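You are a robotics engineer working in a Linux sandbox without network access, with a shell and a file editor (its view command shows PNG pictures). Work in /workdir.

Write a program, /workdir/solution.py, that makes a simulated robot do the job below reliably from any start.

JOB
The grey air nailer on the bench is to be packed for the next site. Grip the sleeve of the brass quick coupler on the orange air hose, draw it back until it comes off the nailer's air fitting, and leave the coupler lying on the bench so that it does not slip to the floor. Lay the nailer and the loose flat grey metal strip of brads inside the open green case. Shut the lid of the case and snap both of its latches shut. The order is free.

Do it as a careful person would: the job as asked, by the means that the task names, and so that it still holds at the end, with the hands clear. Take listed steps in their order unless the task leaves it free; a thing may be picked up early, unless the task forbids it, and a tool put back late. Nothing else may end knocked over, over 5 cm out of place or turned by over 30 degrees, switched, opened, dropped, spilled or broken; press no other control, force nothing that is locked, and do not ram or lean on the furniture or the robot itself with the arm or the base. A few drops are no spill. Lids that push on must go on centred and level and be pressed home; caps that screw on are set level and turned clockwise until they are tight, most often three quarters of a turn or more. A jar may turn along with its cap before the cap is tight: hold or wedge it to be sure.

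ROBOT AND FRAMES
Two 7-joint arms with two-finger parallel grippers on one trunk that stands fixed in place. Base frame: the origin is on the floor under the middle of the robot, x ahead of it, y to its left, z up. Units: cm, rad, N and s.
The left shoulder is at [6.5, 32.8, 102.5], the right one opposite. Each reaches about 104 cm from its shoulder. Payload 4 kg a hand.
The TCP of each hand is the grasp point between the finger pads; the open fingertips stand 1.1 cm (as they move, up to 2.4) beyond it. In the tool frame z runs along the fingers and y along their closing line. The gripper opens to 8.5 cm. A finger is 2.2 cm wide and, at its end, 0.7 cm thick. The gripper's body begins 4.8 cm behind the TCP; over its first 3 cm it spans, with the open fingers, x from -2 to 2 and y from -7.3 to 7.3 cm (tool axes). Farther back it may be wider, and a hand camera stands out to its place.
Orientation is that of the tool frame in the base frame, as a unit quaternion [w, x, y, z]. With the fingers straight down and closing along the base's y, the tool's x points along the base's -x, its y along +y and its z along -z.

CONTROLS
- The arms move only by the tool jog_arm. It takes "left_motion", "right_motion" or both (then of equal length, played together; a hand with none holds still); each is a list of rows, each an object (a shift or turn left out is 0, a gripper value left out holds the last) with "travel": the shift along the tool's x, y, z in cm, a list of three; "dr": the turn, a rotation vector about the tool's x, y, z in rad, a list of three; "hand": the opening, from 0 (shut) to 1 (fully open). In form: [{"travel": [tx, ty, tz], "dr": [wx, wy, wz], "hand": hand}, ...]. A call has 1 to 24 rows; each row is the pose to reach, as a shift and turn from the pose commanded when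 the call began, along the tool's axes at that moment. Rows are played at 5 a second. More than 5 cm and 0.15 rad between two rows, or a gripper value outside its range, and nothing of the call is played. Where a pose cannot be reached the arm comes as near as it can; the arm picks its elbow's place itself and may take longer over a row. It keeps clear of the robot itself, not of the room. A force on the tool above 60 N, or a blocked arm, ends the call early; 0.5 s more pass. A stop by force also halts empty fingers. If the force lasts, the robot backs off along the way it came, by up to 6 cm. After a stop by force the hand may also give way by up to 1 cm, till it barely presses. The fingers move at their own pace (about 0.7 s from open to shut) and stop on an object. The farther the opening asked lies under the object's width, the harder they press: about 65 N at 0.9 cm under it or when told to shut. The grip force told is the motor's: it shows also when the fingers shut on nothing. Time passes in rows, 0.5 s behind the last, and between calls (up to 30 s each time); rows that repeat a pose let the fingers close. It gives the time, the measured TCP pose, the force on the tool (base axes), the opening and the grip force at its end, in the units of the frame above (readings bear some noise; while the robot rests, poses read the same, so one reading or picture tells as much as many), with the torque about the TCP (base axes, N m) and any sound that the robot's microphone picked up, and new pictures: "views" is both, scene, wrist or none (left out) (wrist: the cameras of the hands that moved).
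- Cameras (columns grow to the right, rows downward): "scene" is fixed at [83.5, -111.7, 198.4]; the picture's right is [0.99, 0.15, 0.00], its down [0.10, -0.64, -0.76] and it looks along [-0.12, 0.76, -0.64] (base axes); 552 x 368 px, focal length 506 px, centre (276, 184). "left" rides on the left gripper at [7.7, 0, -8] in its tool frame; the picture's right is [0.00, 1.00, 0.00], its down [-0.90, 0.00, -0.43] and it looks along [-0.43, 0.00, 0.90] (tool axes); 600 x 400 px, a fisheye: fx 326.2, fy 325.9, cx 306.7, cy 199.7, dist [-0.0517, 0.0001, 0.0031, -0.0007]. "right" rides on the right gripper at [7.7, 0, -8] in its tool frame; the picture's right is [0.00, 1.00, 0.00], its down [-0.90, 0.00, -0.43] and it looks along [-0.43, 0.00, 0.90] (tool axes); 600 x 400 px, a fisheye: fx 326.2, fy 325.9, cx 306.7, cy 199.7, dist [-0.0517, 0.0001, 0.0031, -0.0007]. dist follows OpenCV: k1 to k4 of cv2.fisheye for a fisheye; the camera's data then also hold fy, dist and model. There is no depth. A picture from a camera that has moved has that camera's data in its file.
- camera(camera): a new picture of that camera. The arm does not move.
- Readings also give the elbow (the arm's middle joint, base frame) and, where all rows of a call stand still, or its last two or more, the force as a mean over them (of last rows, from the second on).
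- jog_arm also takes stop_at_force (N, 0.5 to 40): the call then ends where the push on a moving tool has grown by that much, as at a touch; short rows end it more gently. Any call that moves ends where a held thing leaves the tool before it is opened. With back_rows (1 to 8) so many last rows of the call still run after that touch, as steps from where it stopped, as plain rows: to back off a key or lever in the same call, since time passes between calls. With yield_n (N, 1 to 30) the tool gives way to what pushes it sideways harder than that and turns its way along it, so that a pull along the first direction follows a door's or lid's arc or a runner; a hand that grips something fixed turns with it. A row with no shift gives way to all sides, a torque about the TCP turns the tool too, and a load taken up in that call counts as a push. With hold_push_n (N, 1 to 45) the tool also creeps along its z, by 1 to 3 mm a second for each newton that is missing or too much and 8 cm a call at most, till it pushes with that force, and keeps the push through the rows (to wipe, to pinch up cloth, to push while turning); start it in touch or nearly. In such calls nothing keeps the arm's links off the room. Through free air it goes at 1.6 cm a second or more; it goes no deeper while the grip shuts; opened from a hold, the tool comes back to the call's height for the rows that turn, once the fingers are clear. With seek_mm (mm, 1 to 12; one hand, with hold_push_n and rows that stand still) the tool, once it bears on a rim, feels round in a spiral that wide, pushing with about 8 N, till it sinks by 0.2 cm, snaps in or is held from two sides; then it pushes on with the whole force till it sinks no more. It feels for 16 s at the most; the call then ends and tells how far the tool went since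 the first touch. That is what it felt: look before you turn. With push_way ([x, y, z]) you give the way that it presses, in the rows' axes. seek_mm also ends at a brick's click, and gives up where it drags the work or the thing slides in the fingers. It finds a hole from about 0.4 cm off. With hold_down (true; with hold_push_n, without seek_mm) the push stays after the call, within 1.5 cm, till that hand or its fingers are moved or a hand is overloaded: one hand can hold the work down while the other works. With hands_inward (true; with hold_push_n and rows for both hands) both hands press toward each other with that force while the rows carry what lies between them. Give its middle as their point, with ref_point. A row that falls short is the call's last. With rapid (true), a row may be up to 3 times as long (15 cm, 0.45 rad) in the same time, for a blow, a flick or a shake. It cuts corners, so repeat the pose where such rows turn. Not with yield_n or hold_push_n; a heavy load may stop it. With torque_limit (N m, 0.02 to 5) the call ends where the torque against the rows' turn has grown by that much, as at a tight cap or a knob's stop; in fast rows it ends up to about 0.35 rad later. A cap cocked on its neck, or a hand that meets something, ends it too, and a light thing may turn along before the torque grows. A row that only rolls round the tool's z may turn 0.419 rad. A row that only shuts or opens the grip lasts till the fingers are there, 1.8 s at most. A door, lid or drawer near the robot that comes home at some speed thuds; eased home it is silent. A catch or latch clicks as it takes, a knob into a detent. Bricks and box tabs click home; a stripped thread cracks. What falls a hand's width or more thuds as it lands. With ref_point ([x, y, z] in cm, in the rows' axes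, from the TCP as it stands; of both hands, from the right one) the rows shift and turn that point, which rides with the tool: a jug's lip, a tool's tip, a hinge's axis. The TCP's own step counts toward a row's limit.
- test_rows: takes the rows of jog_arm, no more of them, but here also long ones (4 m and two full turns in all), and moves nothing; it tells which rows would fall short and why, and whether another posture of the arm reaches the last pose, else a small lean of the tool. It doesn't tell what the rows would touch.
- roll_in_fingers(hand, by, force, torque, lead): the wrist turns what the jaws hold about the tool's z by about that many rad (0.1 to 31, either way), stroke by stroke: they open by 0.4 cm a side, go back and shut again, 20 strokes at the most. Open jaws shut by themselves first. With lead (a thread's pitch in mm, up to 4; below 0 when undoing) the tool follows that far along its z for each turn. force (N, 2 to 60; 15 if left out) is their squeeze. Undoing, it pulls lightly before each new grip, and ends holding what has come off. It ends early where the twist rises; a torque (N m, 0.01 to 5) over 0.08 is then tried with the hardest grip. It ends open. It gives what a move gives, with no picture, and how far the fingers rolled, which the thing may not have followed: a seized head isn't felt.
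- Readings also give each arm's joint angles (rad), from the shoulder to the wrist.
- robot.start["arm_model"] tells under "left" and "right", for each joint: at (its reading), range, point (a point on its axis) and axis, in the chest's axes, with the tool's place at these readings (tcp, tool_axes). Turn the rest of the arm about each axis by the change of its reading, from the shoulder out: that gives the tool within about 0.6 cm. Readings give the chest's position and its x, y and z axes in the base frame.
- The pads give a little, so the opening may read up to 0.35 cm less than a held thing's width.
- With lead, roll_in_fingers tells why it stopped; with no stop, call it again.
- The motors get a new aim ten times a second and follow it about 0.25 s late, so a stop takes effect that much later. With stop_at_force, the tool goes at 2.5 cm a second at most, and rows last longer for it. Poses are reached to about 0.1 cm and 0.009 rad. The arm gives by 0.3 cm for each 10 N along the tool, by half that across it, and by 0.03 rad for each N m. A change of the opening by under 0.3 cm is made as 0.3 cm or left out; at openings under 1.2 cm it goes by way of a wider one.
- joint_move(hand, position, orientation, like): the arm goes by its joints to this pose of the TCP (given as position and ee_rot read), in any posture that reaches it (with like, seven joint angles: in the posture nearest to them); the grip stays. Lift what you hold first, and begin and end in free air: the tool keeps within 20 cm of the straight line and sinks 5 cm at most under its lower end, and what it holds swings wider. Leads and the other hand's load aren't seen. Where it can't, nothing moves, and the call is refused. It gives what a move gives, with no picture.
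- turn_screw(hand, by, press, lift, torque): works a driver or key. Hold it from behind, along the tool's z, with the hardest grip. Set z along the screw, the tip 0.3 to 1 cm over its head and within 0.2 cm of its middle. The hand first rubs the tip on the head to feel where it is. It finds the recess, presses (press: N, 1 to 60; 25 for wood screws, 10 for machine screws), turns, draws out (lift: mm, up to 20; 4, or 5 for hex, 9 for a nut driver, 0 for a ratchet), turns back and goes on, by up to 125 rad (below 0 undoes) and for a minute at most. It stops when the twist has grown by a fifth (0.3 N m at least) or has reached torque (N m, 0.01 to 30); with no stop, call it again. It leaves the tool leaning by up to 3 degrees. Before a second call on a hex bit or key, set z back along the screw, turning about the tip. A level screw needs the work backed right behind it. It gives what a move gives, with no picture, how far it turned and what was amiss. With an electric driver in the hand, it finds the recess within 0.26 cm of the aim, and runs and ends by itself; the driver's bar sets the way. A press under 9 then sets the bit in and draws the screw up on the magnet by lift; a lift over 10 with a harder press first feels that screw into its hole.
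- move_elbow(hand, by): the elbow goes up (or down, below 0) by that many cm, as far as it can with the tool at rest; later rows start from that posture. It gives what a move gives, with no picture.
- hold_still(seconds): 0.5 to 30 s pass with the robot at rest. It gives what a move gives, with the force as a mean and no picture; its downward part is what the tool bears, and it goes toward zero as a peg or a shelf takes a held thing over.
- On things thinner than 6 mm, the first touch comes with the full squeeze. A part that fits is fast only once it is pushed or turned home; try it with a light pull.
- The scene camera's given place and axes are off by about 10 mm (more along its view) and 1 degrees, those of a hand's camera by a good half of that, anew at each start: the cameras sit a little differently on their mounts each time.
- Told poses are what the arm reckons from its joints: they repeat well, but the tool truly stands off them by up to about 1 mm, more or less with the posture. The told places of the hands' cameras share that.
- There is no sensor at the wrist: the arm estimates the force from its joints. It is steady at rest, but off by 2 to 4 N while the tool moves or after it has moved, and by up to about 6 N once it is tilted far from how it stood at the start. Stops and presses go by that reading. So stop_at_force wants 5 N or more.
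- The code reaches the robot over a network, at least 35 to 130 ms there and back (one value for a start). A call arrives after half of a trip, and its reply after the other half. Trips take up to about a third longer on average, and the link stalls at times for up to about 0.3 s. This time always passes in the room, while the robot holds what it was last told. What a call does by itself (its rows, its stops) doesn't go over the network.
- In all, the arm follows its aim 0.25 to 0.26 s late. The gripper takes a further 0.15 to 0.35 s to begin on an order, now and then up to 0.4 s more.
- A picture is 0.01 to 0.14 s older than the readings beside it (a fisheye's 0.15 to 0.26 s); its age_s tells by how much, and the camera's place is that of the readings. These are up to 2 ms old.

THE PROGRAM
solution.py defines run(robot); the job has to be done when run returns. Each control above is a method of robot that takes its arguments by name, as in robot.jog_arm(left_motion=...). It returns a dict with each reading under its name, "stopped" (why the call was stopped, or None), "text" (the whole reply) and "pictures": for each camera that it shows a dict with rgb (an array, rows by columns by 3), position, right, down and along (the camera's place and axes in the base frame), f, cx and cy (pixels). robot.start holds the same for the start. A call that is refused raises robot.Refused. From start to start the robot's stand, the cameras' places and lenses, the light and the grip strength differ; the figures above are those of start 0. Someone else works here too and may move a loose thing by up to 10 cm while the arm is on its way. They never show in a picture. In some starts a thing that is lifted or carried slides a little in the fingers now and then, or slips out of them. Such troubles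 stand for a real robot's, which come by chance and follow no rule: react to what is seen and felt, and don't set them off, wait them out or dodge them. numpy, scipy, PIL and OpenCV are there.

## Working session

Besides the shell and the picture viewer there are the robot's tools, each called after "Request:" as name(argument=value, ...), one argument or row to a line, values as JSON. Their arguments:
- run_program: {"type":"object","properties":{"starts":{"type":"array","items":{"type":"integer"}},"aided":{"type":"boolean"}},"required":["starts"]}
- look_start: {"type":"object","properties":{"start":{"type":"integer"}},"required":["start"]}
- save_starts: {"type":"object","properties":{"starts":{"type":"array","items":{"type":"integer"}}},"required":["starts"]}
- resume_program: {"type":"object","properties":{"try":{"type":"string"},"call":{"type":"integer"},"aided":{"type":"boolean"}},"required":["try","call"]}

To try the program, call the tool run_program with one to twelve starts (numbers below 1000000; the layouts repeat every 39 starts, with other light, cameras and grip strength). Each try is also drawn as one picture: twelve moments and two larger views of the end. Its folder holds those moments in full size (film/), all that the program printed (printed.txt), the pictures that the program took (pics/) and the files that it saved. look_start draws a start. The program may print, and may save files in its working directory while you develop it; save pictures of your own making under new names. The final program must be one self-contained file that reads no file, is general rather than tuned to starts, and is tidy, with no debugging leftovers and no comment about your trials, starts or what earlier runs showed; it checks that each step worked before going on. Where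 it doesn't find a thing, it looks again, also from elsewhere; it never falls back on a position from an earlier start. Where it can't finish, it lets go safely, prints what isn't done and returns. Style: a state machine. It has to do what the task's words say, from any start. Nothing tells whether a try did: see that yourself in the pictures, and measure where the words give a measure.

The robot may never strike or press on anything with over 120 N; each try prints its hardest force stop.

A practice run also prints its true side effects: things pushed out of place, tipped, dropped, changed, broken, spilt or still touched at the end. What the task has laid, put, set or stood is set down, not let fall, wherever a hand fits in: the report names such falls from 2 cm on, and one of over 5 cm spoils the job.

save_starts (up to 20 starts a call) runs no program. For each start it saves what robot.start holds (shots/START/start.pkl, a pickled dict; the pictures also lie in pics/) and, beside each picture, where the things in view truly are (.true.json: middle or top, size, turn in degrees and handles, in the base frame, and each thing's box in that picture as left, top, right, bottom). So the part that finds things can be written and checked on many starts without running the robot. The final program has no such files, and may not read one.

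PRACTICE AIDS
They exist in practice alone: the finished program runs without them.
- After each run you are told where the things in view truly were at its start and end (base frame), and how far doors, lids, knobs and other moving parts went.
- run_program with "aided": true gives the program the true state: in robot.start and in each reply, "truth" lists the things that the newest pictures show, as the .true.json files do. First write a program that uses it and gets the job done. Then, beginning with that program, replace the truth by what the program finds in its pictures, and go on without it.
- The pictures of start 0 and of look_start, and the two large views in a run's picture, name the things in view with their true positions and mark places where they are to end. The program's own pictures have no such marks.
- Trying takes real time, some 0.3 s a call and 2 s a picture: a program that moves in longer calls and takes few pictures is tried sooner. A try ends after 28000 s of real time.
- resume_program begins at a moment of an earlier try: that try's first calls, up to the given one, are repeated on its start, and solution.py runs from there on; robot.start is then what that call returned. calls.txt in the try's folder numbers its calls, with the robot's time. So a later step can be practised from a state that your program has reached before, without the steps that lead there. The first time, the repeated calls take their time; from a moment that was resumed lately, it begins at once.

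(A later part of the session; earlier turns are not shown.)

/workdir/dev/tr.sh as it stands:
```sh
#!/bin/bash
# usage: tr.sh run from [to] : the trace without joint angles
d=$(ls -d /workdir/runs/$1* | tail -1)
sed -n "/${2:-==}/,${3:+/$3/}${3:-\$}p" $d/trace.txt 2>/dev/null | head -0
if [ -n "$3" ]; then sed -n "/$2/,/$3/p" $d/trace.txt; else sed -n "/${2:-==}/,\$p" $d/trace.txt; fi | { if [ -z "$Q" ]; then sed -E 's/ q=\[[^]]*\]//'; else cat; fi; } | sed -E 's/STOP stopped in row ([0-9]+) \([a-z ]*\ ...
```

Request:
run_program(
  starts=[11,12,13,14,15,16,17,18,19,20,21,22],
  aided=true,
)

```text
start 11: the program ran to its end; ended at 392 s after 226 calls; force stops 0; side effects: none; picture: runs/026_start11/film.png
truly, at the start (base frame, cm): air hose coupler middle [41.0, 21.9, 93.0], turned -135.0 degrees; brad nailer middle [46.9, 10.3, 93.0], turned -135.0 degrees; sanding case middle [73.7, -17.9, 94.2], turned -27.0 degrees; brad strip middle [29.0, 12.0, 90.1], turned 135.0 degrees; sanding case lid middle [82.3, -1.1, 111.7], turned to 100.0 degrees (shut 0.0, open 100.0); sanding case latch middle [57.8, -25.5, 95.7], turned to 70.0 degrees (shut 0.0, open 70.0); sanding case latch middle [77.0, -35.3, 95.7], turned to 70.0 degrees (shut 0.0, open 70.0); driver bit middle [64.4, 33.5, 121.5], turned 46.0 degrees; driver bit middle [66.4, 32.7, 121.5], turned 34.0 degrees; driver bit middle [68.1, 31.0, 121.5], turned 43.0 degrees; nailer magazine cover middle [41.4, 7.0, 93.8], slid to 0.0 (shut 0.0, open 12.5); nailer trigger middle [49.2, 9.2, 93.0], slid to -0.0 (shut 0.0, open 0.7); driver bit middle [69.9, 29.4, 121.5], turned 40.0 degrees; driver bit middle [71.0, 27.1, 121.5], turned 42.0 degrees; driver bit middle [73.5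, 25.9, 121.5], turned 64.0 degrees; nailer safety nose middle [45.3, -1.4, 93.0], slid to -0.0 (shut 0.0, open 0.7)
truly, at the end (base frame, cm): air hose coupler middle [38.2, 24.5, 91.4], turned -134.0 degrees; brad nailer middle [69.2, -13.3, 93.4], turned -27.0 degrees; sanding case middle [73.7, -17.7, 94.2], turned -27.0 degrees; sanding case lid middle [74.9, -15.5, 99.2], turned to -0.0 degrees (shut 0.0, open 100.0); sanding case latch middle [58.7, -23.4, 98.3], turned to 0.0 degrees (shut 0.0, open 70.0); sanding case latch middle [77.9, -33.2, 98.3], turned to 0.0 degrees (shut 0.0, open 70.0); driver bit middle [64.4, 33.5, 121.5], turned 46.0 degrees; driver bit middle [66.4, 32.7, 121.5], turned 34.0 degrees
truly, parts that move: sanding case lid turns from 0 (shut) to 100 (open) degrees: 100 at the start, -0 to 100 on the way, -0 at the end; sanding case latch turns from 0 (shut) to 70 (open) degrees: 70 at the start, 70 to 70 on the way, 70 at the end; sanding case latch turns from 0 (shut) to 70 (open) degrees: 70 at the start, 70 to 70 on the way, 70 at the end; nailer magazine cover slides from 0 (shut) to 125 (open) mm: 0 at the start, 0 to 0 on the way, 0 at the end; nailer trigger slides from 0 (shut) to 7 (open) mm: -0 at the start, -0 to -0 on the way, -0 at the end; nailer safety nose slides from 0 (shut) to 7 (open) mm: -0 at the start, -0 to -0 on the way, -0 at the end; sanding case latch turns from 0 (shut) to 70 (open) degrees: 70 at the start, 0 to 70 on the way, 0 at the end; sanding case latch turns from 0 (shut) to 70 (open) degrees: 70 at the start, 0 to 70 on the way, 0 at the end
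the nailer is packed

start 12: the program ran to its end; ended at 500 s after 320 calls; force stops 0; side effects: air coupler on the floor; picture: runs/026_start12/film.png
truly, at the start (base frame, cm): air hose coupler middle [44.6, 25.4, 93.0], turned -135.0 degrees; brad nailer middle [50.5, 13.9, 93.0], turned -135.0 degrees; sanding case middle [77.3, -14.4, 94.2], turned -27.0 degrees; brad strip middle [32.5, 15.6, 90.1], turned 135.0 degrees; sanding case lid middle [85.8, 2.4, 111.7], turned to 100.0 degrees (shut 0.0, open 100.0); sanding case latch middle [61.3, -21.9, 95.7], turned to 70.0 degrees (shut 0.0, open 70.0); sanding case latch middle [80.6, -31.7, 95.7], turned to 70.0 degrees (shut 0.0, open 70.0); nailer magazine cover middle [44.9, 10.5, 93.8], slid to 0.0 (shut 0.0, open 12.5); driver bit middle [67.9, 37.0, 121.5], turned 46.0 degrees; nailer trigger middle [52.7, 12.7, 93.0], slid to -0.0 (shut 0.0, open 0.7); driver bit middle [69.9, 36.2, 121.5], turned 34.0 degrees; driver bit middle [71.6, 34.6, 121.5], turned 43.0 degrees; driver bit middle [73.4, 32.9, 121.5], turned 40.0 degrees; driver bit middle [74.5, 30.6, 121.5], turned 42.0 degrees; nailer safety nose middle [48.8, 2.1, 93.0], slid to -0.0 (shut 0.0, open 0.7); driver bit middle [77.0, 29.5, 121.5], turned 64.0 degrees
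truly, at the end (base frame, cm): air hose coupler middle [26.8, 31.7, 1.2], turned 34.0 degrees; sanding case middle [77.7, -14.0, 94.2], turned -27.0 degrees; sanding case lid middle [78.8, -11.7, 99.2], turned to -0.0 degrees (shut 0.0, open 100.0); sanding case latch middle [62.7, -19.7, 98.3], turned to 0.0 degrees (shut 0.0, open 70.0); sanding case latch middle [82.0, -29.5, 98.3], turned to 0.0 degrees (shut 0.0, open 70.0); driver bit middle [67.9, 37.0, 121.5], turned 46.0 degrees
truly, parts that move: sanding case lid turns from 0 (shut) to 100 (open) degrees: 100 at the start, -0 to 100 on the way, -0 at the end; sanding case latch turns from 0 (shut) to 70 (open) degrees: 70 at the start, 70 to 70 on the way, 70 at the end; sanding case latch turns from 0 (shut) to 70 (open) degrees: 70 at the start, 70 to 70 on the way, 70 at the end; nailer magazine cover slides from 0 (shut) to 125 (open) mm: 0 at the start, 0 to 0 on the way, 0 at the end; nailer trigger slides from 0 (shut) to 7 (open) mm: -0 at the start, -0 to -0 on the way, -0 at the end; nailer safety nose slides from 0 (shut) to 7 (open) mm: -0 at the start, -0 to -0 on the way, -0 at the end; sanding case latch turns from 0 (shut) to 70 (open) degrees: 3.9 at the start, -0 to 4.4 on the way, -0 at the end; sanding case latch turns from 0 (shut) to 70 (open) degrees: 70 at the start, 70 to 70 on the way, 70 at the end
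uncouple: the coupler does not come off
uncouple: the coupler does not come off
uncouple: the coupler does not lie where it was put
not done: coupler on the bench

start 13: the program ran to its end; ended at 382 s after 217 calls; force stops 0; side effects: none; picture: runs/026_start13/film.png
truly, at the start (base frame, cm): air hose coupler middle [44.5, -8.5, 93.0], turned -180.0 degrees; brad nailer middle [40.5, -20.9, 93.0], turned -180.0 degrees; sanding case middle [39.5, -59.8, 94.2], turned -72.0 degrees; brad strip middle [29.0, -7.0, 90.1], turned 90.0 degrees; sanding case lid middle [57.4, -54.0, 111.7], turned to 100.0 degrees (shut 0.0, open 100.0); sanding case latch middle [22.9, -53.9, 95.7], turned to 70.0 degrees (shut 0.0, open 70.0); sanding case latch middle [29.5, -74.4, 95.7], turned to 70.0 degrees (shut 0.0, open 70.0); nailer safety nose middle [31.0, -28.0, 93.0], slid to -0.0 (shut 0.0, open 0.7); nailer trigger middle [41.2, -23.3, 93.0], slid to -0.0 (shut 0.0, open 0.7); nailer magazine cover middle [34.2, -19.4, 93.8], slid to 0.0 (shut 0.0, open 12.5); driver bit middle [69.4, -32.3, 121.5], turned -24.0 degrees; carpenter pencil middle [74.4, -43.4, 121.6], turned -88.0 degrees; carpenter pencil middle [68.5, -61.7, 121.6], turned -84.0 degrees
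truly, at the end (base frame, cm): air hose coupler middle [44.2, -4.8, 91.4], turned -180.0 degrees; brad nailer middle [39.8, -54.8, 93.4], turned -162.0 degrees; sanding case middle [39.5, -59.8, 94.2], turned -72.0 degrees; sanding case lid middle [41.9, -59.0, 99.2], turned to -0.0 degrees (shut 0.0, open 100.0); sanding case latch middle [24.8, -53.2, 98.3], turned to 0.0 degrees (shut 0.0, open 70.0); sanding case latch middle [31.5, -73.8, 98.3], turned to 0.0 degrees (shut 0.0, open 70.0)
truly, parts that move: sanding case lid turns from 0 (shut) to 100 (open) degrees: 100 at the start, -0 to 100 on the way, -0 at the end; sanding case latch turns from 0 (shut) to 70 (open) degrees: 70 at the start, 0 to 70 on the way, 0 at the end; sanding case latch turns from 0 (shut) to 70 (open) degrees: 70 at the start, -0 to 70 on the way, 0 at the end; nailer safety nose slides from 0 (shut) to 7 (open) mm: -0 at the start, -0 to -0 on the way, -0 at the end; nailer trigger slides from 0 (shut) to 7 (open) mm: -0 at the start, -0 to -0 on the way, -0 at the end; nailer magazine cover slides from 0 (shut) to 125 (open) mm: 0 at the start, 0 to 0 on the way, 0 at the end
the nailer is packed

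start 14: the program ran to its end; ended at 384 s after 230 calls; force stops 0; side effects: none; picture: runs/026_start14/film.png
truly, at the start (base frame, cm): air hose coupler middle [41.0, 21.9, 93.0], turned -135.0 degrees; brad nailer middle [46.9, 10.3, 93.0], turned -135.0 degrees; sanding case middle [73.7, -17.9, 94.2], turned -27.0 degrees; brad strip middle [29.0, 12.0, 90.1], turned 135.0 degrees; sanding case lid middle [82.3, -1.1, 111.7], turned to 100.0 degrees (shut 0.0, open 100.0); sanding case latch middle [57.8, -25.5, 95.7], turned to 70.0 degrees (shut 0.0, open 70.0); sanding case latch middle [77.0, -35.3, 95.7], turned to 70.0 degrees (shut 0.0, open 70.0); driver bit middle [64.4, 33.5, 121.5], turned 46.0 degrees; driver bit middle [66.4, 32.7, 121.5], turned 34.0 degrees; driver bit middle [68.1, 31.0, 121.5], turned 43.0 degrees; nailer magazine cover middle [41.4, 7.0, 93.8], slid to 0.0 (shut 0.0, open 12.5); nailer trigger middle [49.2, 9.2, 93.0], slid to -0.0 (shut 0.0, open 0.7); driver bit middle [69.9, 29.4, 121.5], turned 40.0 degrees; driver bit middle [71.0, 27.1, 121.5], turned 42.0 degrees; driver bit middle [73.5, 25.9, 121.5], turned 64.0 degrees; nailer safety nose middle [45.3, -1.4, 93.0], slid to -0.0 (shut 0.0, open 0.7)
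truly, at the end (base frame, cm): air hose coupler middle [38.1, 24.4, 91.4], turned -135.0 degrees; brad nailer middle [69.4, -13.3, 93.4], turned -27.0 degrees; sanding case middle [73.8, -17.9, 94.2], turned -27.0 degrees; sanding case lid middle [74.9, -15.7, 99.2], turned to -0.0 degrees (shut 0.0, open 100.0); sanding case latch middle [58.7, -23.6, 98.3], turned to 0.0 degrees (shut 0.0, open 70.0); sanding case latch middle [78.0, -33.4, 98.3], turned to 0.0 degrees (shut 0.0, open 70.0); driver bit middle [64.4, 33.5, 121.5], turned 46.0 degrees; driver bit middle [66.4, 32.7, 121.5], turned 34.0 degrees
truly, parts that move: sanding case lid turns from 0 (shut) to 100 (open) degrees: 100 at the start, -0 to 100 on the way, -0 at the end; sanding case latch turns from 0 (shut) to 70 (open) degrees: 70 at the start, -0 to 70 on the way, 0 at the end; sanding case latch turns from 0 (shut) to 70 (open) degrees: 70 at the start, -0 to 70 on the way, -0 at the end; nailer magazine cover slides from 0 (shut) to 125 (open) mm: 0 at the start, 0 to 0 on the way, 0 at the end; nailer trigger slides from 0 (shut) to 7 (open) mm: -0 at the start, -0 to -0 on the way, -0 at the end; nailer safety nose slides from 0 (shut) to 7 (open) mm: -0 at the start, -0 to -0 on the way, -0 at the end; sanding case latch turns from 0 (shut) to 70 (open) degrees: 0 at the start, 0 to 0 on the way, 0 at the end
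the nailer is packed

start 15: the program ran to its end; ended at 371 s after 222 calls; force stops 0; side effects: none; picture: runs/026_start15/film.png
truly, at the start (base frame, cm): air hose coupler middle [44.5, -8.5, 93.0], turned -180.0 degrees; brad nailer middle [40.5, -20.9, 93.0], turned -180.0 degrees; sanding case middle [39.5, -59.8, 94.2], turned -72.0 degrees; brad strip middle [29.0, -7.0, 90.1], turned 90.0 degrees; sanding case lid middle [57.4, -54.0, 111.7], turned to 100.0 degrees (shut 0.0, open 100.0); sanding case latch middle [22.9, -53.9, 95.7], turned to 70.0 degrees (shut 0.0, open 70.0); sanding case latch middle [29.5, -74.4, 95.7], turned to 70.0 degrees (shut 0.0, open 70.0); nailer safety nose middle [31.0, -28.0, 93.0], slid to -0.0 (shut 0.0, open 0.7); nailer trigger middle [41.2, -23.3, 93.0], slid to -0.0 (shut 0.0, open 0.7); nailer magazine cover middle [34.2, -19.4, 93.8], slid to 0.0 (shut 0.0, open 12.5); driver bit middle [69.3, -35.4, 121.5], turned 7.0 degrees; driver bit middle [69.4, -32.3, 121.5], turned -24.0 degrees; driver bit middle [69.3, -26.1, 121.5], turned -3.0 degrees; driver bit middle [70.3, -28.6, 121.5], turned 19.0 degrees; driver bit middle [70.2, -23.6, 121.5], turned -5.0 degrees; driver bit middle [70.1, -21.2, 121.5], turned -2.0 degrees
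truly, at the end (base frame, cm): air hose coupler middle [44.5, -4.7, 91.4], turned -180.0 degrees; brad nailer middle [39.7, -54.7, 93.4], turned -161.0 degrees; sanding case middle [39.6, -59.8, 94.2], turned -72.0 degrees; sanding case lid middle [42.0, -59.0, 99.2], turned to -0.0 degrees (shut 0.0, open 100.0); sanding case latch middle [24.9, -53.3, 98.3], turned to 0.0 degrees (shut 0.0, open 70.0); sanding case latch middle [31.7, -73.8, 98.3], turned to 0.0 degrees (shut 0.0, open 70.0)
truly, parts that move: sanding case lid turns from 0 (shut) to 100 (open) degrees: 100 at the start, -0 to 100 on the way, -0 at the end; sanding case latch turns from 0 (shut) to 70 (open) degrees: 70 at the start, 0 to 70 on the way, 0 at the end; sanding case latch turns from 0 (shut) to 70 (open) degrees: 70 at the start, 3.9 to 70 on the way, 3.9 at the end; nailer safety nose slides from 0 (shut) to 7 (open) mm: -0 at the start, -0 to -0 on the way, -0 at the end; nailer trigger slides from 0 (shut) to 7 (open) mm: -0 at the start, -0 to -0 on the way, -0 at the end; nailer magazine cover slides from 0 (shut) to 125 (open) mm: 0 at the start, 0 to 0 on the way, 0 at the end; sanding case latch turns from 0 (shut) to 70 (open) degrees: 0 at the start, 0 to 0 on the way, 0 at the end; sanding case latch turns from 0 (shut) to 70 (open) degrees: -0 at the start, -0 to -0 on the way, -0 at the end
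the nailer is packed

start 16: the program ran to its end; ended at 373 s after 232 calls; force stops 0; side effects: none; picture: runs/026_start16/film.png
truly, at the start (base frame, cm): air hose coupler middle [41.0, 21.9, 93.0], turned -135.0 degrees; brad nailer middle [46.9, 10.3, 93.0], turned -135.0 degrees; sanding case middle [73.7, -17.9, 94.2], turned -27.0 degrees; brad strip middle [29.0, 12.0, 90.1], turned 135.0 degrees; sanding case lid middle [82.3, -1.1, 111.7], turned to 100.0 degrees (shut 0.0, open 100.0); sanding case latch middle [57.8, -25.5, 95.7], turned to 70.0 degrees (shut 0.0, open 70.0); sanding case latch middle [77.0, -35.3, 95.7], turned to 70.0 degrees (shut 0.0, open 70.0); driver bit middle [64.4, 33.5, 121.5], turned 46.0 degrees; driver bit middle [66.4, 32.7, 121.5], turned 34.0 degrees; driver bit middle [68.1, 31.0, 121.5], turned 43.0 degrees; nailer magazine cover middle [41.4, 7.0, 93.8], slid to 0.0 (shut 0.0, open 12.5); nailer trigger middle [49.2, 9.2, 93.0], slid to -0.0 (shut 0.0, open 0.7); driver bit middle [69.9, 29.4, 121.5], turned 40.0 degrees; driver bit middle [71.0, 27.1, 121.5], turned 42.0 degrees; driver bit middle [73.5, 25.9, 121.5], turned 64.0 degrees; nailer safety nose middle [45.3, -1.4, 93.0], slid to -0.0 (shut 0.0, open 0.7)
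truly, at the end (base frame, cm): air hose coupler middle [38.2, 24.5, 91.4], turned -135.0 degrees; brad nailer middle [69.7, -13.2, 93.4], turned -27.0 degrees; sanding case middle [74.0, -17.7, 94.2], turned -27.0 degrees; sanding case lid middle [75.2, -15.5, 99.2], turned to -0.0 degrees (shut 0.0, open 100.0); sanding case latch middle [59.0, -23.5, 98.3], turned to 0.0 degrees (shut 0.0, open 70.0); sanding case latch middle [78.3, -33.2, 98.3], turned to 0.0 degrees (shut 0.0, open 70.0); driver bit middle [64.4, 33.5, 121.5], turned 46.0 degrees; driver bit middle [66.4, 32.7, 121.5], turned 34.0 degrees
truly, parts that move: sanding case lid turns from 0 (shut) to 100 (open) degrees: 100 at the start, -0 to 100 on the way, -0 at the end; sanding case latch turns from 0 (shut) to 70 (open) degrees: 70 at the start, 4.1 to 70 on the way, 4.1 at the end; sanding case latch turns from 0 (shut) to 70 (open) degrees: 70 at the start, 70 to 70 on the way, 70 at the end; nailer magazine cover slides from 0 (shut) to 125 (open) mm: 0 at the start, 0 to 0 on the way, 0 at the end; nailer trigger slides from 0 (shut) to 7 (open) mm: -0 at the start, -0 to -0 on the way, -0 at the end; nailer safety nose slides from 0 (shut) to 7 (open) mm: -0 at the start, -0 to -0 on the way, -0 at the end; sanding case latch turns from 0 (shut) to 70 (open) degrees: 1.6 at the start, -0 to 1.6 on the way, -0 at the end; sanding case latch turns from 0 (shut) to 70 (open) degrees: 0 at the start, 0 to 0 on the way, 0 at the end
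the nailer is packed

start 17: the program ran to its end; ended at 394 s after 224 calls; force stops 0; side effects: none; picture: runs/026_start17/film.png
truly, at the start (base frame, cm): air hose coupler middle [44.5, -8.5, 93.0], turned -180.0 degrees; brad nailer middle [40.5, -20.9, 93.0], turned -180.0 degrees; sanding case middle [39.5, -59.8, 94.2], turned -72.0 degrees; brad strip middle [29.0, -7.0, 90.1], turned 90.0 degrees; sanding case lid middle [57.4, -54.0, 111.7], turned to 100.0 degrees (shut 0.0, open 100.0); sanding case latch middle [22.9, -53.9, 95.7], turned to 70.0 degrees (shut 0.0, open 70.0); sanding case latch middle [29.5, -74.4, 95.7], turned to 70.0 degrees (shut 0.0, open 70.0); nailer safety nose middle [31.0, -28.0, 93.0], slid to -0.0 (shut 0.0, open 0.7); nailer trigger middle [41.2, -23.3, 93.0], slid to -0.0 (shut 0.0, open 0.7); nailer magazine cover middle [34.2, -19.4, 93.8], slid to 0.0 (shut 0.0, open 12.5); driver bit middle [70.1, -18.8, 121.5], turned -11.0 degrees; carpenter pencil middle [74.4, -43.4, 121.6], turned -88.0 degrees; carpenter pencil middle [68.5, -61.7, 121.6], turned -84.0 degrees
truly, at the end (base frame, cm): air hose coupler middle [44.3, -4.6, 91.4], turned -180.0 degrees; brad nailer middle [39.8, -54.8, 93.4], turned -162.0 degrees; sanding case middle [39.5, -59.8, 94.2], turned -72.0 degrees; sanding case lid middle [41.9, -59.0, 99.2], turned to -0.0 degrees (shut 0.0, open 100.0); sanding case latch middle [24.9, -53.3, 98.3], turned to 0.0 degrees (shut 0.0, open 70.0); sanding case latch middle [31.6, -73.8, 98.3], turned to 0.0 degrees (shut 0.0, open 70.0)
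truly, parts that move: sanding case lid turns from 0 (shut) to 100 (open) degrees: 100 at the start, -0 to 100 on the way, -0 at the end; sanding case latch turns from 0 (shut) to 70 (open) degrees: 70 at the start, -0 to 70 on the way, 0 at the end; sanding case latch turns from 0 (shut) to 70 (open) degrees: 70 at the start, -0 to 70 on the way, -0 at the end; nailer safety nose slides from 0 (shut) to 7 (open) mm: -0 at the start, -0 to -0 on the way, -0 at the end; nailer trigger slides from 0 (shut) to 7 (open) mm: -0 at the start, -0 to -0 on the way, -0 at the end; nailer magazine cover slides from 0 (shut) to 125 (open) mm: 0 at the start, 0 to 0 on the way, 0 at the end; sanding case latch turns from 0 (shut) to 70 (open) degrees: 70 at the start, 70 to 70 on the way, 70 at the end; sanding case latch turns from 0 (shut) to 70 (open) degrees: 0 at the start, 0 to 0 on the way, 0 at the end
the nailer is packed

start 18: the program ran to its end; ended at 368 s after 226 calls; force stops 0; side effects: none; picture: runs/026_start18/film.png
truly, at the start (base frame, cm): air hose coupler middle [41.0, 21.9, 93.0], turned -135.0 degrees; brad nailer middle [46.9, 10.3, 93.0], turned -135.0 degrees; sanding case middle [73.7, -17.9, 94.2], turned -27.0 degrees; brad strip middle [29.0, 12.0, 90.1], turned 135.0 degrees; sanding case lid middle [82.3, -1.1, 111.7], turned to 100.0 degrees (shut 0.0, open 100.0); sanding case latch middle [57.8, -25.5, 95.7], turned to 70.0 degrees (shut 0.0, open 70.0); sanding case latch middle [77.0, -35.3, 95.7], turned to 70.0 degrees (shut 0.0, open 70.0); driver bit middle [64.4, 33.5, 121.5], turned 46.0 degrees; driver bit middle [66.4, 32.7, 121.5], turned 34.0 degrees; driver bit middle [68.1, 31.0, 121.5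], turned 43.0 degrees; nailer magazine cover middle [41.4, 7.0, 93.8], slid to 0.0 (shut 0.0, open 12.5); nailer trigger middle [49.2, 9.2, 93.0], slid to -0.0 (shut 0.0, open 0.7); driver bit middle [69.9, 29.4, 121.5], turned 40.0 degrees; driver bit middle [71.0, 27.1, 121.5], turned 42.0 degrees; driver bit middle [73.5, 25.9, 121.5], turned 64.0 degrees; nailer safety nose middle [45.3, -1.4, 93.0], slid to -0.0 (shut 0.0, open 0.7)
truly, at the end (base frame, cm): air hose coupler middle [38.0, 24.4, 91.4], turned -135.0 degrees; brad nailer middle [69.6, -13.5, 93.4], turned -27.0 degrees; sanding case middle [73.8, -17.9, 94.2], turned -27.0 degrees; sanding case lid middle [74.9, -15.7, 99.2], turned to -0.0 degrees (shut 0.0, open 100.0); sanding case latch middle [58.8, -23.6, 98.3], turned to 0.0 degrees (shut 0.0, open 70.0); sanding case latch middle [78.0, -33.4, 98.3], turned to 0.0 degrees (shut 0.0, open 70.0); driver bit middle [64.4, 33.5, 121.5], turned 46.0 degrees; driver bit middle [66.4, 32.7, 121.5], turned 34.0 degrees
truly, parts that move: sanding case lid turns from 0 (shut) to 100 (open) degrees: 100 at the start, -0 to 100 on the way, -0 at the end; sanding case latch turns from 0 (shut) to 70 (open) degrees: 70 at the start, 0 to 70 on the way, 0 at the end; sanding case latch turns from 0 (shut) to 70 (open) degrees: 70 at the start, 3.8 to 70 on the way, 4.3 at the end; nailer magazine cover slides from 0 (shut) to 125 (open) mm: 0 at the start, 0 to 0 on the way, 0 at the end; nailer trigger slides from 0 (shut) to 7 (open) mm: -0 at the start, -0 to -0 on the way, -0 at the end; nailer safety nose slides from 0 (shut) to 7 (open) mm: -0 at the start, -0 to -0 on the way, -0 at the end; sanding case latch turns from 0 (shut) to 70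 (open) degrees: 4.3 at the start, -0 to 4.3 on the way, 0 at the end; sanding case latch turns from 0 (shut) to 70 (open) degrees: 0 at the start, 0 to 0 on the way, 0 at the end
the nailer is packed

start 19: the program ran to its end; ended at 400 s after 226 calls; force stops 0; side effects: none; picture: runs/026_start19/film.png
truly, at the start (base frame, cm): air hose coupler middle [44.5, -8.5, 93.0], turned -180.0 degrees; brad nailer middle [40.5, -20.9, 93.0], turned -180.0 degrees; sanding case middle [39.5, -59.8, 94.2], turned -72.0 degrees; brad strip middle [29.0, -7.0, 90.1], turned 90.0 degrees; sanding case lid middle [57.4, -54.0, 111.7], turned to 100.0 degrees (shut 0.0, open 100.0); sanding case latch middle [22.9, -53.9, 95.7], turned to 70.0 degrees (shut 0.0, open 70.0); sanding case latch middle [29.5, -74.4, 95.7], turned to 70.0 degrees (shut 0.0, open 70.0); nailer safety nose middle [31.0, -28.0, 93.0], slid to -0.0 (shut 0.0, open 0.7); nailer trigger middle [41.2, -23.3, 93.0], slid to -0.0 (shut 0.0, open 0.7); nailer magazine cover middle [34.2, -19.4, 93.8], slid to 0.0 (shut 0.0, open 12.5); driver bit middle [69.4, -32.3, 121.5], turned -24.0 degrees; carpenter pencil middle [74.4, -43.4, 121.6], turned -88.0 degrees; carpenter pencil middle [68.5, -61.7, 121.6], turned -84.0 degrees
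truly, at the end (base frame, cm): air hose coupler middle [44.5, -4.7, 91.4], turned -180.0 degrees; sanding case middle [39.8, -59.8, 94.2], turned -72.0 degrees; sanding case lid middle [42.2, -59.0, 99.2], turned to -0.0 degrees (shut 0.0, open 100.0); sanding case latch middle [25.1, -53.2, 98.3], turned to 0.0 degrees (shut 0.0, open 70.0); sanding case latch middle [31.8, -73.7, 98.3], turned to 0.0 degrees (shut 0.0, open 70.0)
truly, parts that move: sanding case lid turns from 0 (shut) to 100 (open) degrees: 100 at the start, -0 to 100 on the way, -0 at the end; sanding case latch turns from 0 (shut) to 70 (open) degrees: 70 at the start, 3.8 to 70 on the way, 3.8 at the end; sanding case latch turns from 0 (shut) to 70 (open) degrees: 70 at the start, 70 to 70 on the way, 70 at the end; nailer safety nose slides from 0 (shut) to 7 (open) mm: -0 at the start, -0 to -0 on the way, -0 at the end; nailer trigger slides from 0 (shut) to 7 (open) mm: -0 at the start, -0 to -0 on the way, -0 at the end; nailer magazine cover slides from 0 (shut) to 125 (open) mm: 0 at the start, 0 to 0 on the way, 0 at the end; sanding case latch turns from 0 (shut) to 70 (open) degrees: -0 at the start, -0 to -0 on the way, 0 at the end; sanding case latch turns from 0 (shut) to 70 (open) degrees: 70 at the start, 4 to 70 on the way, 4 at the end
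the nailer is packed

start 20: the program ran to its end; ended at 385 s after 225 calls; force stops 0; side effects: none; picture: runs/026_start20/film.png
truly, at the start (base frame, cm): air hose coupler middle [41.0, 21.9, 93.0], turned -135.0 degrees; brad nailer middle [46.9, 10.3, 93.0], turned -135.0 degrees; sanding case middle [73.7, -17.9, 94.2], turned -27.0 degrees; brad strip middle [29.0, 12.0, 90.1], turned 135.0 degrees; sanding case lid middle [82.3, -1.1, 111.7], turned to 100.0 degrees (shut 0.0, open 100.0); sanding case latch middle [57.8, -25.5, 95.7], turned to 70.0 degrees (shut 0.0, open 70.0); sanding case latch middle [77.0, -35.3, 95.7], turned to 70.0 degrees (shut 0.0, open 70.0); driver bit middle [66.4, 32.7, 121.5], turned 34.0 degrees; driver bit middle [68.1, 31.0, 121.5], turned 43.0 degrees; nailer magazine cover middle [41.4, 7.0, 93.8], slid to 0.0 (shut 0.0, open 12.5); nailer trigger middle [49.2, 9.2, 93.0], slid to -0.0 (shut 0.0, open 0.7); driver bit middle [69.9, 29.4, 121.5], turned 40.0 degrees; driver bit middle [71.0, 27.1, 121.5], turned 42.0 degrees; driver bit middle [73.5, 25.9, 121.5], turned 64.0 degrees; nailer safety nose middle [45.3, -1.4, 93.0], slid to -0.0 (shut 0.0, open 0.7); driver bit middle [75.5, 22.7, 121.5], turned 21.0 degrees
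truly, at the end (base frame, cm): air hose coupler middle [38.1, 24.6, 91.4], turned -135.0 degrees; sanding case middle [74.0, -17.7, 94.2], turned -27.0 degrees; sanding case lid middle [75.1, -15.4, 99.2], turned to -0.0 degrees (shut 0.0, open 100.0); sanding case latch middle [59.0, -23.4, 98.3], turned to 0.0 degrees (shut 0.0, open 70.0); sanding case latch middle [78.2, -33.1, 98.3], turned to 0.0 degrees (shut 0.0, open 70.0); driver bit middle [66.4, 32.7, 121.5], turned 34.0 degrees
truly, parts that move: sanding case lid turns from 0 (shut) to 100 (open) degrees: 100 at the start, -0 to 100 on the way, -0 at the end; sanding case latch turns from 0 (shut) to 70 (open) degrees: 70 at the start, 70 to 70 on the way, 70 at the end; sanding case latch turns from 0 (shut) to 70 (open) degrees: 70 at the start, 70 to 70 on the way, 70 at the end; nailer magazine cover slides from 0 (shut) to 125 (open) mm: 0 at the start, 0 to 0 on the way, 0 at the end; nailer trigger slides from 0 (shut) to 7 (open) mm: -0 at the start, -0 to -0 on the way, -0 at the end; nailer safety nose slides from 0 (shut) to 7 (open) mm: -0 at the start, -0 to -0 on the way, -0 at the end; sanding case latch turns from 0 (shut) to 70 (open) degrees: 4.1 at the start, -0 to 4.4 on the way, 0 at the end; sanding case latch turns from 0 (shut) to 70 (open) degrees: 70 at the start, 70 to 70 on the way, 70 at the end
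the nailer is packed

start 21: the program ran to its end; ended at 378 s after 222 calls; force stops 0; side effects: none; picture: runs/026_start21/film.png
truly, at the start (base frame, cm): air hose coupler middle [44.5, -8.5, 93.0], turned -180.0 degrees; brad nailer middle [40.5, -20.9, 93.0], turned -180.0 degrees; sanding case middle [39.5, -59.8, 94.2], turned -72.0 degrees; brad strip middle [29.0, -7.0, 90.1], turned 90.0 degrees; sanding case lid middle [57.4, -54.0, 111.7], turned to 100.0 degrees (shut 0.0, open 100.0); sanding case latch middle [22.9, -53.9, 95.7], turned to 70.0 degrees (shut 0.0, open 70.0); sanding case latch middle [29.5, -74.4, 95.7], turned to 70.0 degrees (shut 0.0, open 70.0); nailer safety nose middle [31.0, -28.0, 93.0], slid to -0.0 (shut 0.0, open 0.7); nailer trigger middle [41.2, -23.3, 93.0], slid to -0.0 (shut 0.0, open 0.7); nailer magazine cover middle [34.2, -19.4, 93.8], slid to 0.0 (shut 0.0, open 12.5); driver bit middle [69.4, -32.3, 121.5], turned -24.0 degrees; carpenter pencil middle [74.4, -43.4, 121.6], turned -88.0 degrees; carpenter pencil middle [68.5, -61.7, 121.6], turned -84.0 degrees
truly, at the end (base frame, cm): air hose coupler middle [44.3, -4.7, 91.4], turned -179.0 degrees; brad nailer middle [39.8, -54.8, 93.4], turned -162.0 degrees; sanding case middle [39.6, -59.8, 94.2], turned -72.0 degrees; sanding case lid middle [41.9, -59.0, 99.2], turned to -0.0 degrees (shut 0.0, open 100.0); sanding case latch middle [24.9, -53.3, 98.3], turned to 0.0 degrees (shut 0.0, open 70.0); sanding case latch middle [31.6, -73.8, 98.3], turned to 0.0 degrees (shut 0.0, open 70.0)
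truly, parts that move: sanding case lid turns from 0 (shut) to 100 (open) degrees: 100 at the start, -0 to 100 on the way, -0 at the end; sanding case latch turns from 0 (shut) to 70 (open) degrees: 70 at the start, 0 to 70 on the way, 0 at the end; sanding case latch turns from 0 (shut) to 70 (open) degrees: 70 at the start, 3.5 to 70 on the way, 3.5 at the end; nailer safety nose slides from 0 (shut) to 7 (open) mm: -0 at the start, -0 to -0 on the way, -0 at the end; nailer trigger slides from 0 (shut) to 7 (open) mm: -0 at the start, -0 to -0 on the way, -0 at the end; nailer magazine cover slides from 0 (shut) to 125 (open) mm: 0 at the start, 0 to 0 on the way, 0 at the end; sanding case latch turns from 0 (shut) to 70 (open) degrees: 0 at the start, 0 to 0 on the way, 0 at the end; sanding case latch turns from 0 (shut) to 70 (open) degrees: -0 at the start, -0 to -0 on the way, 0 at the end
the nailer is packed

start 22: the program ran to its end; ended at 392 s after 238 calls; force stops 0; side effects: none; picture: runs/026_start22/film.png
truly, at the start (base frame, cm): air hose coupler middle [41.0, 21.9, 93.0], turned -135.0 degrees; brad nailer middle [46.9, 10.3, 93.0], turned -135.0 degrees; sanding case middle [73.7, -17.9, 94.2], turned -27.0 degrees; brad strip middle [29.0, 12.0, 90.1], turned 135.0 degrees; sanding case lid middle [82.3, -1.1, 111.7], turned to 100.0 degrees (shut 0.0, open 100.0); sanding case latch middle [57.8, -25.5, 95.7], turned to 70.0 degrees (shut 0.0, open 70.0); sanding case latch middle [77.0, -35.3, 95.7], turned to 70.0 degrees (shut 0.0, open 70.0); driver bit middle [64.4, 33.5, 121.5], turned 46.0 degrees; driver bit middle [66.4, 32.7, 121.5], turned 34.0 degrees; driver bit middle [68.1, 31.0, 121.5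], turned 43.0 degrees; nailer magazine cover middle [41.4, 7.0, 93.8], slid to 0.0 (shut 0.0, open 12.5); nailer trigger middle [49.2, 9.2, 93.0], slid to -0.0 (shut 0.0, open 0.7); driver bit middle [69.9, 29.4, 121.5], turned 40.0 degrees; driver bit middle [71.0, 27.1, 121.5], turned 42.0 degrees; driver bit middle [73.5, 25.9, 121.5], turned 64.0 degrees; nailer safety nose middle [45.3, -1.4, 93.0], slid to -0.0 (shut 0.0, open 0.7)
truly, at the end (base frame, cm): air hose coupler middle [38.1, 24.6, 91.4], turned -135.0 degrees; brad nailer middle [69.7, -13.4, 93.4], turned -27.0 degrees; sanding case middle [74.1, -17.7, 94.2], turned -27.0 degrees; sanding case lid middle [75.2, -15.5, 99.2], turned to -0.0 degrees (shut 0.0, open 100.0); sanding case latch middle [59.1, -23.5, 98.3], turned to 0.0 degrees (shut 0.0, open 70.0); sanding case latch middle [78.5, -33.2, 98.3], turned to 0.0 degrees (shut 0.0, open 70.0); driver bit middle [64.4, 33.5, 121.5], turned 46.0 degrees; driver bit middle [66.4, 32.7, 121.5], turned 34.0 degrees
truly, parts that move: sanding case lid turns from 0 (shut) to 100 (open) degrees: 100 at the start, -0 to 100 on the way, -0 at the end; sanding case latch turns from 0 (shut) to 70 (open) degrees: 70 at the start, -0 to 70 on the way, -0 at the end; sanding case latch turns from 0 (shut) to 70 (open) degrees: 70 at the start, 70 to 70 on the way, 70 at the end; nailer magazine cover slides from 0 (shut) to 125 (open) mm: 0 at the start, 0 to 0 on the way, 0 at the end; nailer trigger slides from 0 (shut) to 7 (open) mm: -0 at the start, -0 to -0 on the way, -0 at the end; nailer safety nose slides from 0 (shut) to 7 (open) mm: -0 at the start, -0 to -0 on the way, -0 at the end; sanding case latch turns from 0 (shut) to 70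 (open) degrees: -0 at the start, -0 to -0 on the way, 0 at the end; sanding case latch turns from 0 (shut) to 70 (open) degrees: 70 at the start, 2.3 to 70 on the way, 2.3 at the end
the nailer is packed
```

```bash
cd /workdir; Q=1 dev/tr.sh 026_start12 "== grip_nailer" "== shut_lid" | sed 's/ q=.*\] / /' | cut -c1-150 | grep -v "truth brad nailer" | head -120
```

```text
== grip_nailer after call 88 clock 149.0 cpu 11
  [89] joi 0 t=156.2 r p=[54.03, -6.27, 110.48] F=[0.1, -0.8, 0.3] w=4.16 g=0.1 
  [90] joi 0 t=157.8 r p=[51.73, 16.16, 105.41] F=[-0.3, 0.1, -0.8] w=4.16 g=0.0 
    plan right [174.5, inf, 7.1, inf]
  [91] jog 2 t=159.1 r p=[51.83, 16.06, 105.43] F=[-0.3, 0.5, -0.5] w=6.16 g=0.1 
    fit NAILER n=1 score 0.81 [51.09 18.87 92.65] yaw 135.5 tilt 0.0 err [-0.19  0.09 -0.35] 0.5
  [94] jog 3 t=164.2 r p=[52.58, 17.09, 97.03] F=[-2.1, 0.5, 1.0] w=6.16 g=0.2 
  [95] jog 2 t=166.6 r p=[52.81, 17.18, 92.59] F=[-0.8, 1.7, 0.4] w=6.16 g=0.0 
    fit NAILER n=1 score 0.46 [51.01 18.79 92.65] yaw 135.9 tilt 0.0 err [-0.27  0.01 -0.35] 0.9
  [98] jog 2 t=169.4 r p=[52.79, 17.16, 92.61] F=[-0.2, 2.3, 4.3] w=3.6 g=68.7 
      truth air hose coupler [44.5, 25.4, 93.0] -135.0 90
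== uncouple after call 98 clock 169.4 cpu 11
  [99] joi 0 t=177.9 l p=[34.36, 29.98, 109.43] F=[0.9, -0.9, -2.0] w=8.52 g=0.0 
      truth air hose coupler [44.5, 25.4, 93.0] -134.0 90
  [100] joi 0 t=180.2 l p=[41.74, 28.05, 105.1] F=[-0.7, -0.2, -2.3] w=8.52 g=0.0 
    plan left [7.8, 6.2]
  [101] jog 2 t=181.7 l p=[43.0, 26.82, 98.35] F=[1.6, -1.6, -0.3] w=5.04 g=0.2 
      truth air hose coupler [44.5, 25.3, 93.0] -134.0 90
  [102] jog 2 t=184.2 l p=[43.86, 25.89, 93.55] F=[0.7, -0.3, -0.8] w=5.04 g=0.1 
      truth air hose coupler [44.5, 25.4, 93.0] -134.0 90
  [103] jog 2 t=185.7 l p=[43.85, 25.9, 93.53] F=[1.3, 0.0, -0.8] w=2.16 g=70.3 
  [104] jog 7 t=187.7 l p=[42.43, 27.27, 93.54] F=[15.1, -16.8, -2.0] w=2.16 g=71.0 
      truth air hose coupler [43.1, 26.7, 93.1] -134.0 90
  [105] jog 3 t=188.8 l p=[41.97, 27.72, 93.62] F=[20.7, -23.2, -2.2] w=2.16 g=70.2 
      truth air hose coupler [42.6, 27.2, 93.1] -134.0 90
  [106] jog 2 t=189.8 l p=[41.35, 28.34, 93.72] F=[22.6, -25.7, -5.9] w=2.16 g=70.9 
      truth air hose coupler [42.0, 27.8, 93.2] -134.0 90
  [107] jog 3 t=190.9 l p=[40.57, 29.01, 93.69] F=[22.0, -24.8, -6.0] w=2.16 g=71.1 
      truth air hose coupler [41.2, 28.4, 93.2] -134.0 90
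  [108] jog 3 t=192.0 l p=[39.87, 29.67, 93.71] F=[20.9, -28.7, -5.2] w=2.16 g=69.8 
      truth air hose coupler [40.5, 29.1, 93.2] -134.0 90
!! SETBACK uncouple the coupler does not come off
== let_go after call 108 clock 192.0 cpu 11
  [109] jog 2 t=193.1 l p=[39.94, 29.66, 93.5] F=[3.9, -2.4, -5.2] w=2.16 g=71.0 TOUCH 1
      truth air hose coupler [40.6, 29.1, 93.0] -134.0 90
  [110] jog 2 t=194.5 l p=[39.89, 29.69, 93.5] F=[-0.3, -1.2, -2.2] w=4.16 g=0.1 
      truth air hose coupler [40.5, 29.1, 93.0] -134.0 90
  [111] jog 1 t=196.6 l p=[39.01, 30.52, 97.34] F=[0.1, -0.9, -3.2] w=4.16 g=0.1 
  [112] jog 1 t=198.7 l p=[39.02, 30.49, 101.34] F=[-0.7, -0.1, -2.6] w=4.16 g=0.1 
  [113] jog 1 t=199.8 r p=[48.97, 20.88, 92.37] F=[-4.7, -0.8, -0.7] w=3.56 g=69.0 TOUCH 1
  [114] jog 2 t=201.2 r p=[48.97, 20.88, 92.37] F=[-2.5, 0.6, -0.9] w=5.6 g=0.2 
  [115] jog 2 t=203.3 r p=[49.18, 20.51, 96.34] F=[-2.6, -1.0, -0.5] w=5.6 g=0.0 
  [116] jog 1 t=205.4 r p=[49.11, 20.47, 100.36] F=[-1.3, 0.4, -0.5] w=5.6 g=0.1 
  [117] jog 1 t=207.6 r p=[49.07, 20.45, 104.38] F=[-0.7, 1.2, -1.0] w=5.6 g=0.1 
== grip_nailer after call 117 clock 207.6 cpu 11
  [118] joi 0 t=209.6 r p=[44.01, 14.06, 122.71] F=[-1.5, 0.8, 1.3] w=5.6 g=0.0 
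    plan right [inf, inf, inf, inf, inf, inf, inf, inf, inf, inf, 2.0, 1.8, 2.1, 1.6, 2.3]
  [119] jog 2 t=211.1 r p=[44.02, 14.06, 122.62] F=[-1.6, -0.2, 1.2] w=8.48 g=0.1 
    fit NAILER n=8 score 0.88 [47.23 22.76 92.56] yaw 136.5 tilt 0.0 err [-0.07  0.27 -0.44] 0.5
  [122] joi 0 t=214.8 r p=[47.85, 19.66, 105.28] F=[-1.0, 1.0, 1.8] w=8.48 g=0.2 
    plan right [174.1, inf, 7.0, inf]
  [123] jog 2 t=216.1 r p=[47.85, 19.68, 105.29] F=[-0.9, 1.3, 1.7] w=6.2 g=0.0 
    fit NAILER n=1 score 0.80 [47.09 22.64 92.56] yaw 136.4 tilt 0.0 err [-0.2   0.14 -0.44] 0.4
  [126] jog 3 t=221.2 r p=[48.67, 20.76, 96.92] F=[-3.4, 2.1, 0.6] w=6.2 g=0.0 
  [127] jog 2 t=223.5 r p=[48.82, 20.96, 92.51] F=[-1.8, 1.0, -0.4] w=6.2 g=0.1 
    fit NAILER n=1 score 0.47 [47.07 22.59 92.56] yaw 136.8 tilt 0.0 err [-0.22  0.1  -0.44] 0.8
  [130] jog 2 t=226.3 r p=[48.82, 20.98, 92.46] F=[-1.8, 3.8, -1.0] w=3.56 g=70.7 
      truth air hose coupler [40.5, 29.0, 93.0] -134.0 90
== uncouple after call 130 clock 226.3 cpu 12
  [131] joi 0 t=227.6 l p=[37.58, 31.78, 105.02] F=[0.5, -0.6, -2.1] w=4.16 g=0.0 
      truth air hose coupler [40.4, 29.0, 93.0] -134.0 90
    plan left [8.5, 7.3]
    area brass 2 -> 7.6
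  [134] jog 2 t=230.0 l p=[38.85, 30.36, 98.26] F=[1.7, 0.1, -2.3] w=4.96 g=0.0 
  [135] jog 2 t=232.5 l p=[39.87, 29.62, 93.44] F=[1.6, 2.0, 0.2] w=4.96 g=0.0 
  [136] jog 2 t=234.0 l p=[39.83, 29.64, 93.43] F=[-1.8, -0.3, -1.0] w=2.16 g=70.6 
      truth air hose coupler [40.5, 29.1, 93.0] -134.0 90
  [137] jog 7 t=236.0 l p=[38.31, 30.91, 93.44] F=[14.0, -18.9, -1.2] w=2.16 g=70.9 
      truth air hose coupler [39.0, 30.4, 93.0] -134.0 90
  [138] jog 2 t=236.9 l p=[37.78, 31.46, 93.5] F=[19.9, -25.3, 0.7] w=2.16 g=71.0 
      truth air hose coupler [38.5, 30.9, 93.1] -134.0 90
  [139] jog 2 t=237.9 l p=[37.12, 32.03, 93.5] F=[21.3, -29.8, -0.8] w=2.16 g=70.8 
      truth air hose coupler [37.8, 31.4, 93.1] -134.0 90
  [140] jog 3 t=239.0 l p=[36.29, 32.7, 93.52] F=[21.1, -29.7, -1.5] w=2.16 g=70.5 
      truth air hose coupler [37.0, 32.1, 93.1] -134.0 90
  [141] jog 3 t=240.2 l p=[35.54, 33.34, 93.52] F=[21.7, -30.6, -2.9] w=2.16 g=70.5 
      truth air hose coupler [36.2, 32.7, 93.1] -134.0 90
!! SETBACK uncouple the coupler does not come off
== let_go after call 141 clock 240.2 cpu 12
  [142] jog 1 t=241.2 l p=[35.62, 33.32, 93.46] F=[4.8, -3.2, -1.5] w=2.16 g=71.0 TOUCH 1
      truth air hose coupler [36.3, 32.7, 93.0] -134.0 90
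  [143] jog 2 t=242.5 l p=[35.53, 33.4, 93.46] F=[2.2, -0.7, -1.9] w=4.16 g=0.1 
  [144] jog 1 t=244.7 l p=[34.82, 34.17, 97.31] F=[0.1, -1.0, -2.4] w=4.16 g=0.1 
  [145] jog 1 t=246.8 l p=[34.74, 34.15, 101.32] F=[0.0, -0.6, -4.0] w=4.16 g=0.0 
  [146] jog 1 t=248.0 r p=[44.68, 24.58, 92.39] F=[-1.3, 1.5, 1.4] w=3.56 g=70.2 TOUCH 1
      truth air hose coupler [36.2, 32.7, 93.0] -134.0 90
  [147] jog 2 t=249.5 r p=[44.65, 24.6, 92.37] F=[-2.5, 1.0, 0.6] w=5.6 g=0.1 
  [148] jog 2 t=251.7 r p=[44.78, 24.16, 96.36] F=[-2.3, 0.0, -1.9] w=5.6 g=0.1 
  [149] jog 1 t=253.8 r p=[44.8, 24.17, 100.37] F=[-1.0, 1.8, -1.4] w=5.6 g=0.0 
  [150] jog 1 t=255.9 r p=[44.73, 24.15, 104.36] F=[-1.1, 0.8, -0.7] w=5.6 g=0.1 
== grip_nailer after call 150 clock 255.9 cpu 12
  [151] joi 0 t=257.9 r p=[40.22, 17.39, 122.71] F=[-2.9, 1.3, -1.7] w=5.6 g=0.0 
    plan right [inf, inf, inf, inf, inf, inf, inf, inf, inf, inf, 2.0, 1.9, 2.3, 1.7, 2.3]
  [152] jog 2 t=259.4 r p=[40.22, 17.39, 122.65] F=[-2.1, 0.8, -1.2] w=8.48 g=0.0 
    fit NAILER n=8 score 0.90 [42.99 26.45 92.56] yaw 136.5 tilt 0.0 err [-0.1   0.26 -0.44] 0.5
  [155] joi 0 t=263.2 r p=[43.75, 23.3, 105.3] F=[-2.1, 1.6, 1.1] w=8.48 g=0.1 
    plan right [174.2, inf, 8.6, inf]
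  [156] jog 2 t=264.6 r p=[43.74, 23.3, 105.35] F=[-1.9, 1.4, 0.5] w=6.2 g=0.0 
    fit NAILER n=1 score 0.81 [42.88 26.27 92.56] yaw 136.5 tilt 0.0 err [-0.21  0.08 -0.44] 0.5
  [159] jog 3 t=269.6 r p=[44.47, 24.32, 96.91] F=[-0.5, 1.6, 0.7] w=6.2 g=0.1 
  [160] jog 2 t=271.9 r p=[44.56, 24.6, 92.49] F=[-3.6, 2.3, 0.0] w=6.2 g=0.0 
    fit NAILER n=1 score 0.41 [42.82 26.28 92.56] yaw 136.7 tilt 0.0 err [-0.27  0.08 -0.44] 0.7
  [163] jog 2 t=274.8 r p=[44.57, 24.62, 92.51] F=[-3.2, 2.7, 0.1] w=3.56 g=70.3 
== uncouple after call 163 clock 274.8 cpu 13
  [164] joi 0 t=276.0 l p=[33.32, 35.33, 105.04] F=[-0.6, -0.3, -3.6] w=4.16 g=0.2 
    plan left [10.2, 8.4]
    area brass 2 -> 7.5
  [167] jog 2 t=278.1 l p=[34.61, 34.0, 98.19] F=[1.1, 0.9, -2.5] w=4.96 g=0.1 
  [168] jog 2 t=280.6 l p=[35.65, 33.18, 93.53] F=[1.4, -2.9, -2.5] w=4.96 g=0.1 
  [169] jog 2 t=282.3 l p=[35.62, 33.2, 93.54] F=[1.3, -2.9, -3.1] w=2.16 g=71.1 
  [170] jog 7 t=284.2 l p=[34.02, 34.53, 93.53] F=[15.2, -22.8, -2.3] w=2.16 g=70.5 
      truth air hose coupler [34.6, 34.0, 93.0] -134.0 90
  [171] jog 2 t=285.2 l p=[33.41, 35.02, 93.52] F=[19.4, -28.8, -2.7] w=2.16 g=71.0 
      truth air hose coupler [34.0, 34.5, 93.0] -134.0 90
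  [172] jog 3 t=286.3 l p=[32.73, 35.63, 93.52] F=[20.6, -31.1, -0.5] w=2.16 g=69.9 
      truth air hose coupler [33.3, 35.1, 93.0] -134.0 90
  [173] jog 2 t=287.3 l p=[31.3, 37.34, 93.42] F=[-0.7, -1.2, 0.2] w=2.16 g=70.8 
      >> ['heard: pop']
      truth air hose coupler [31.9, 36.8, 92.9] -133.0 90
  [174] jog 1 t=288.1 l p=[32.73, 35.97, 93.5] F=[0.1, -0.7, -1.9] w=2.16 g=70.7 
```

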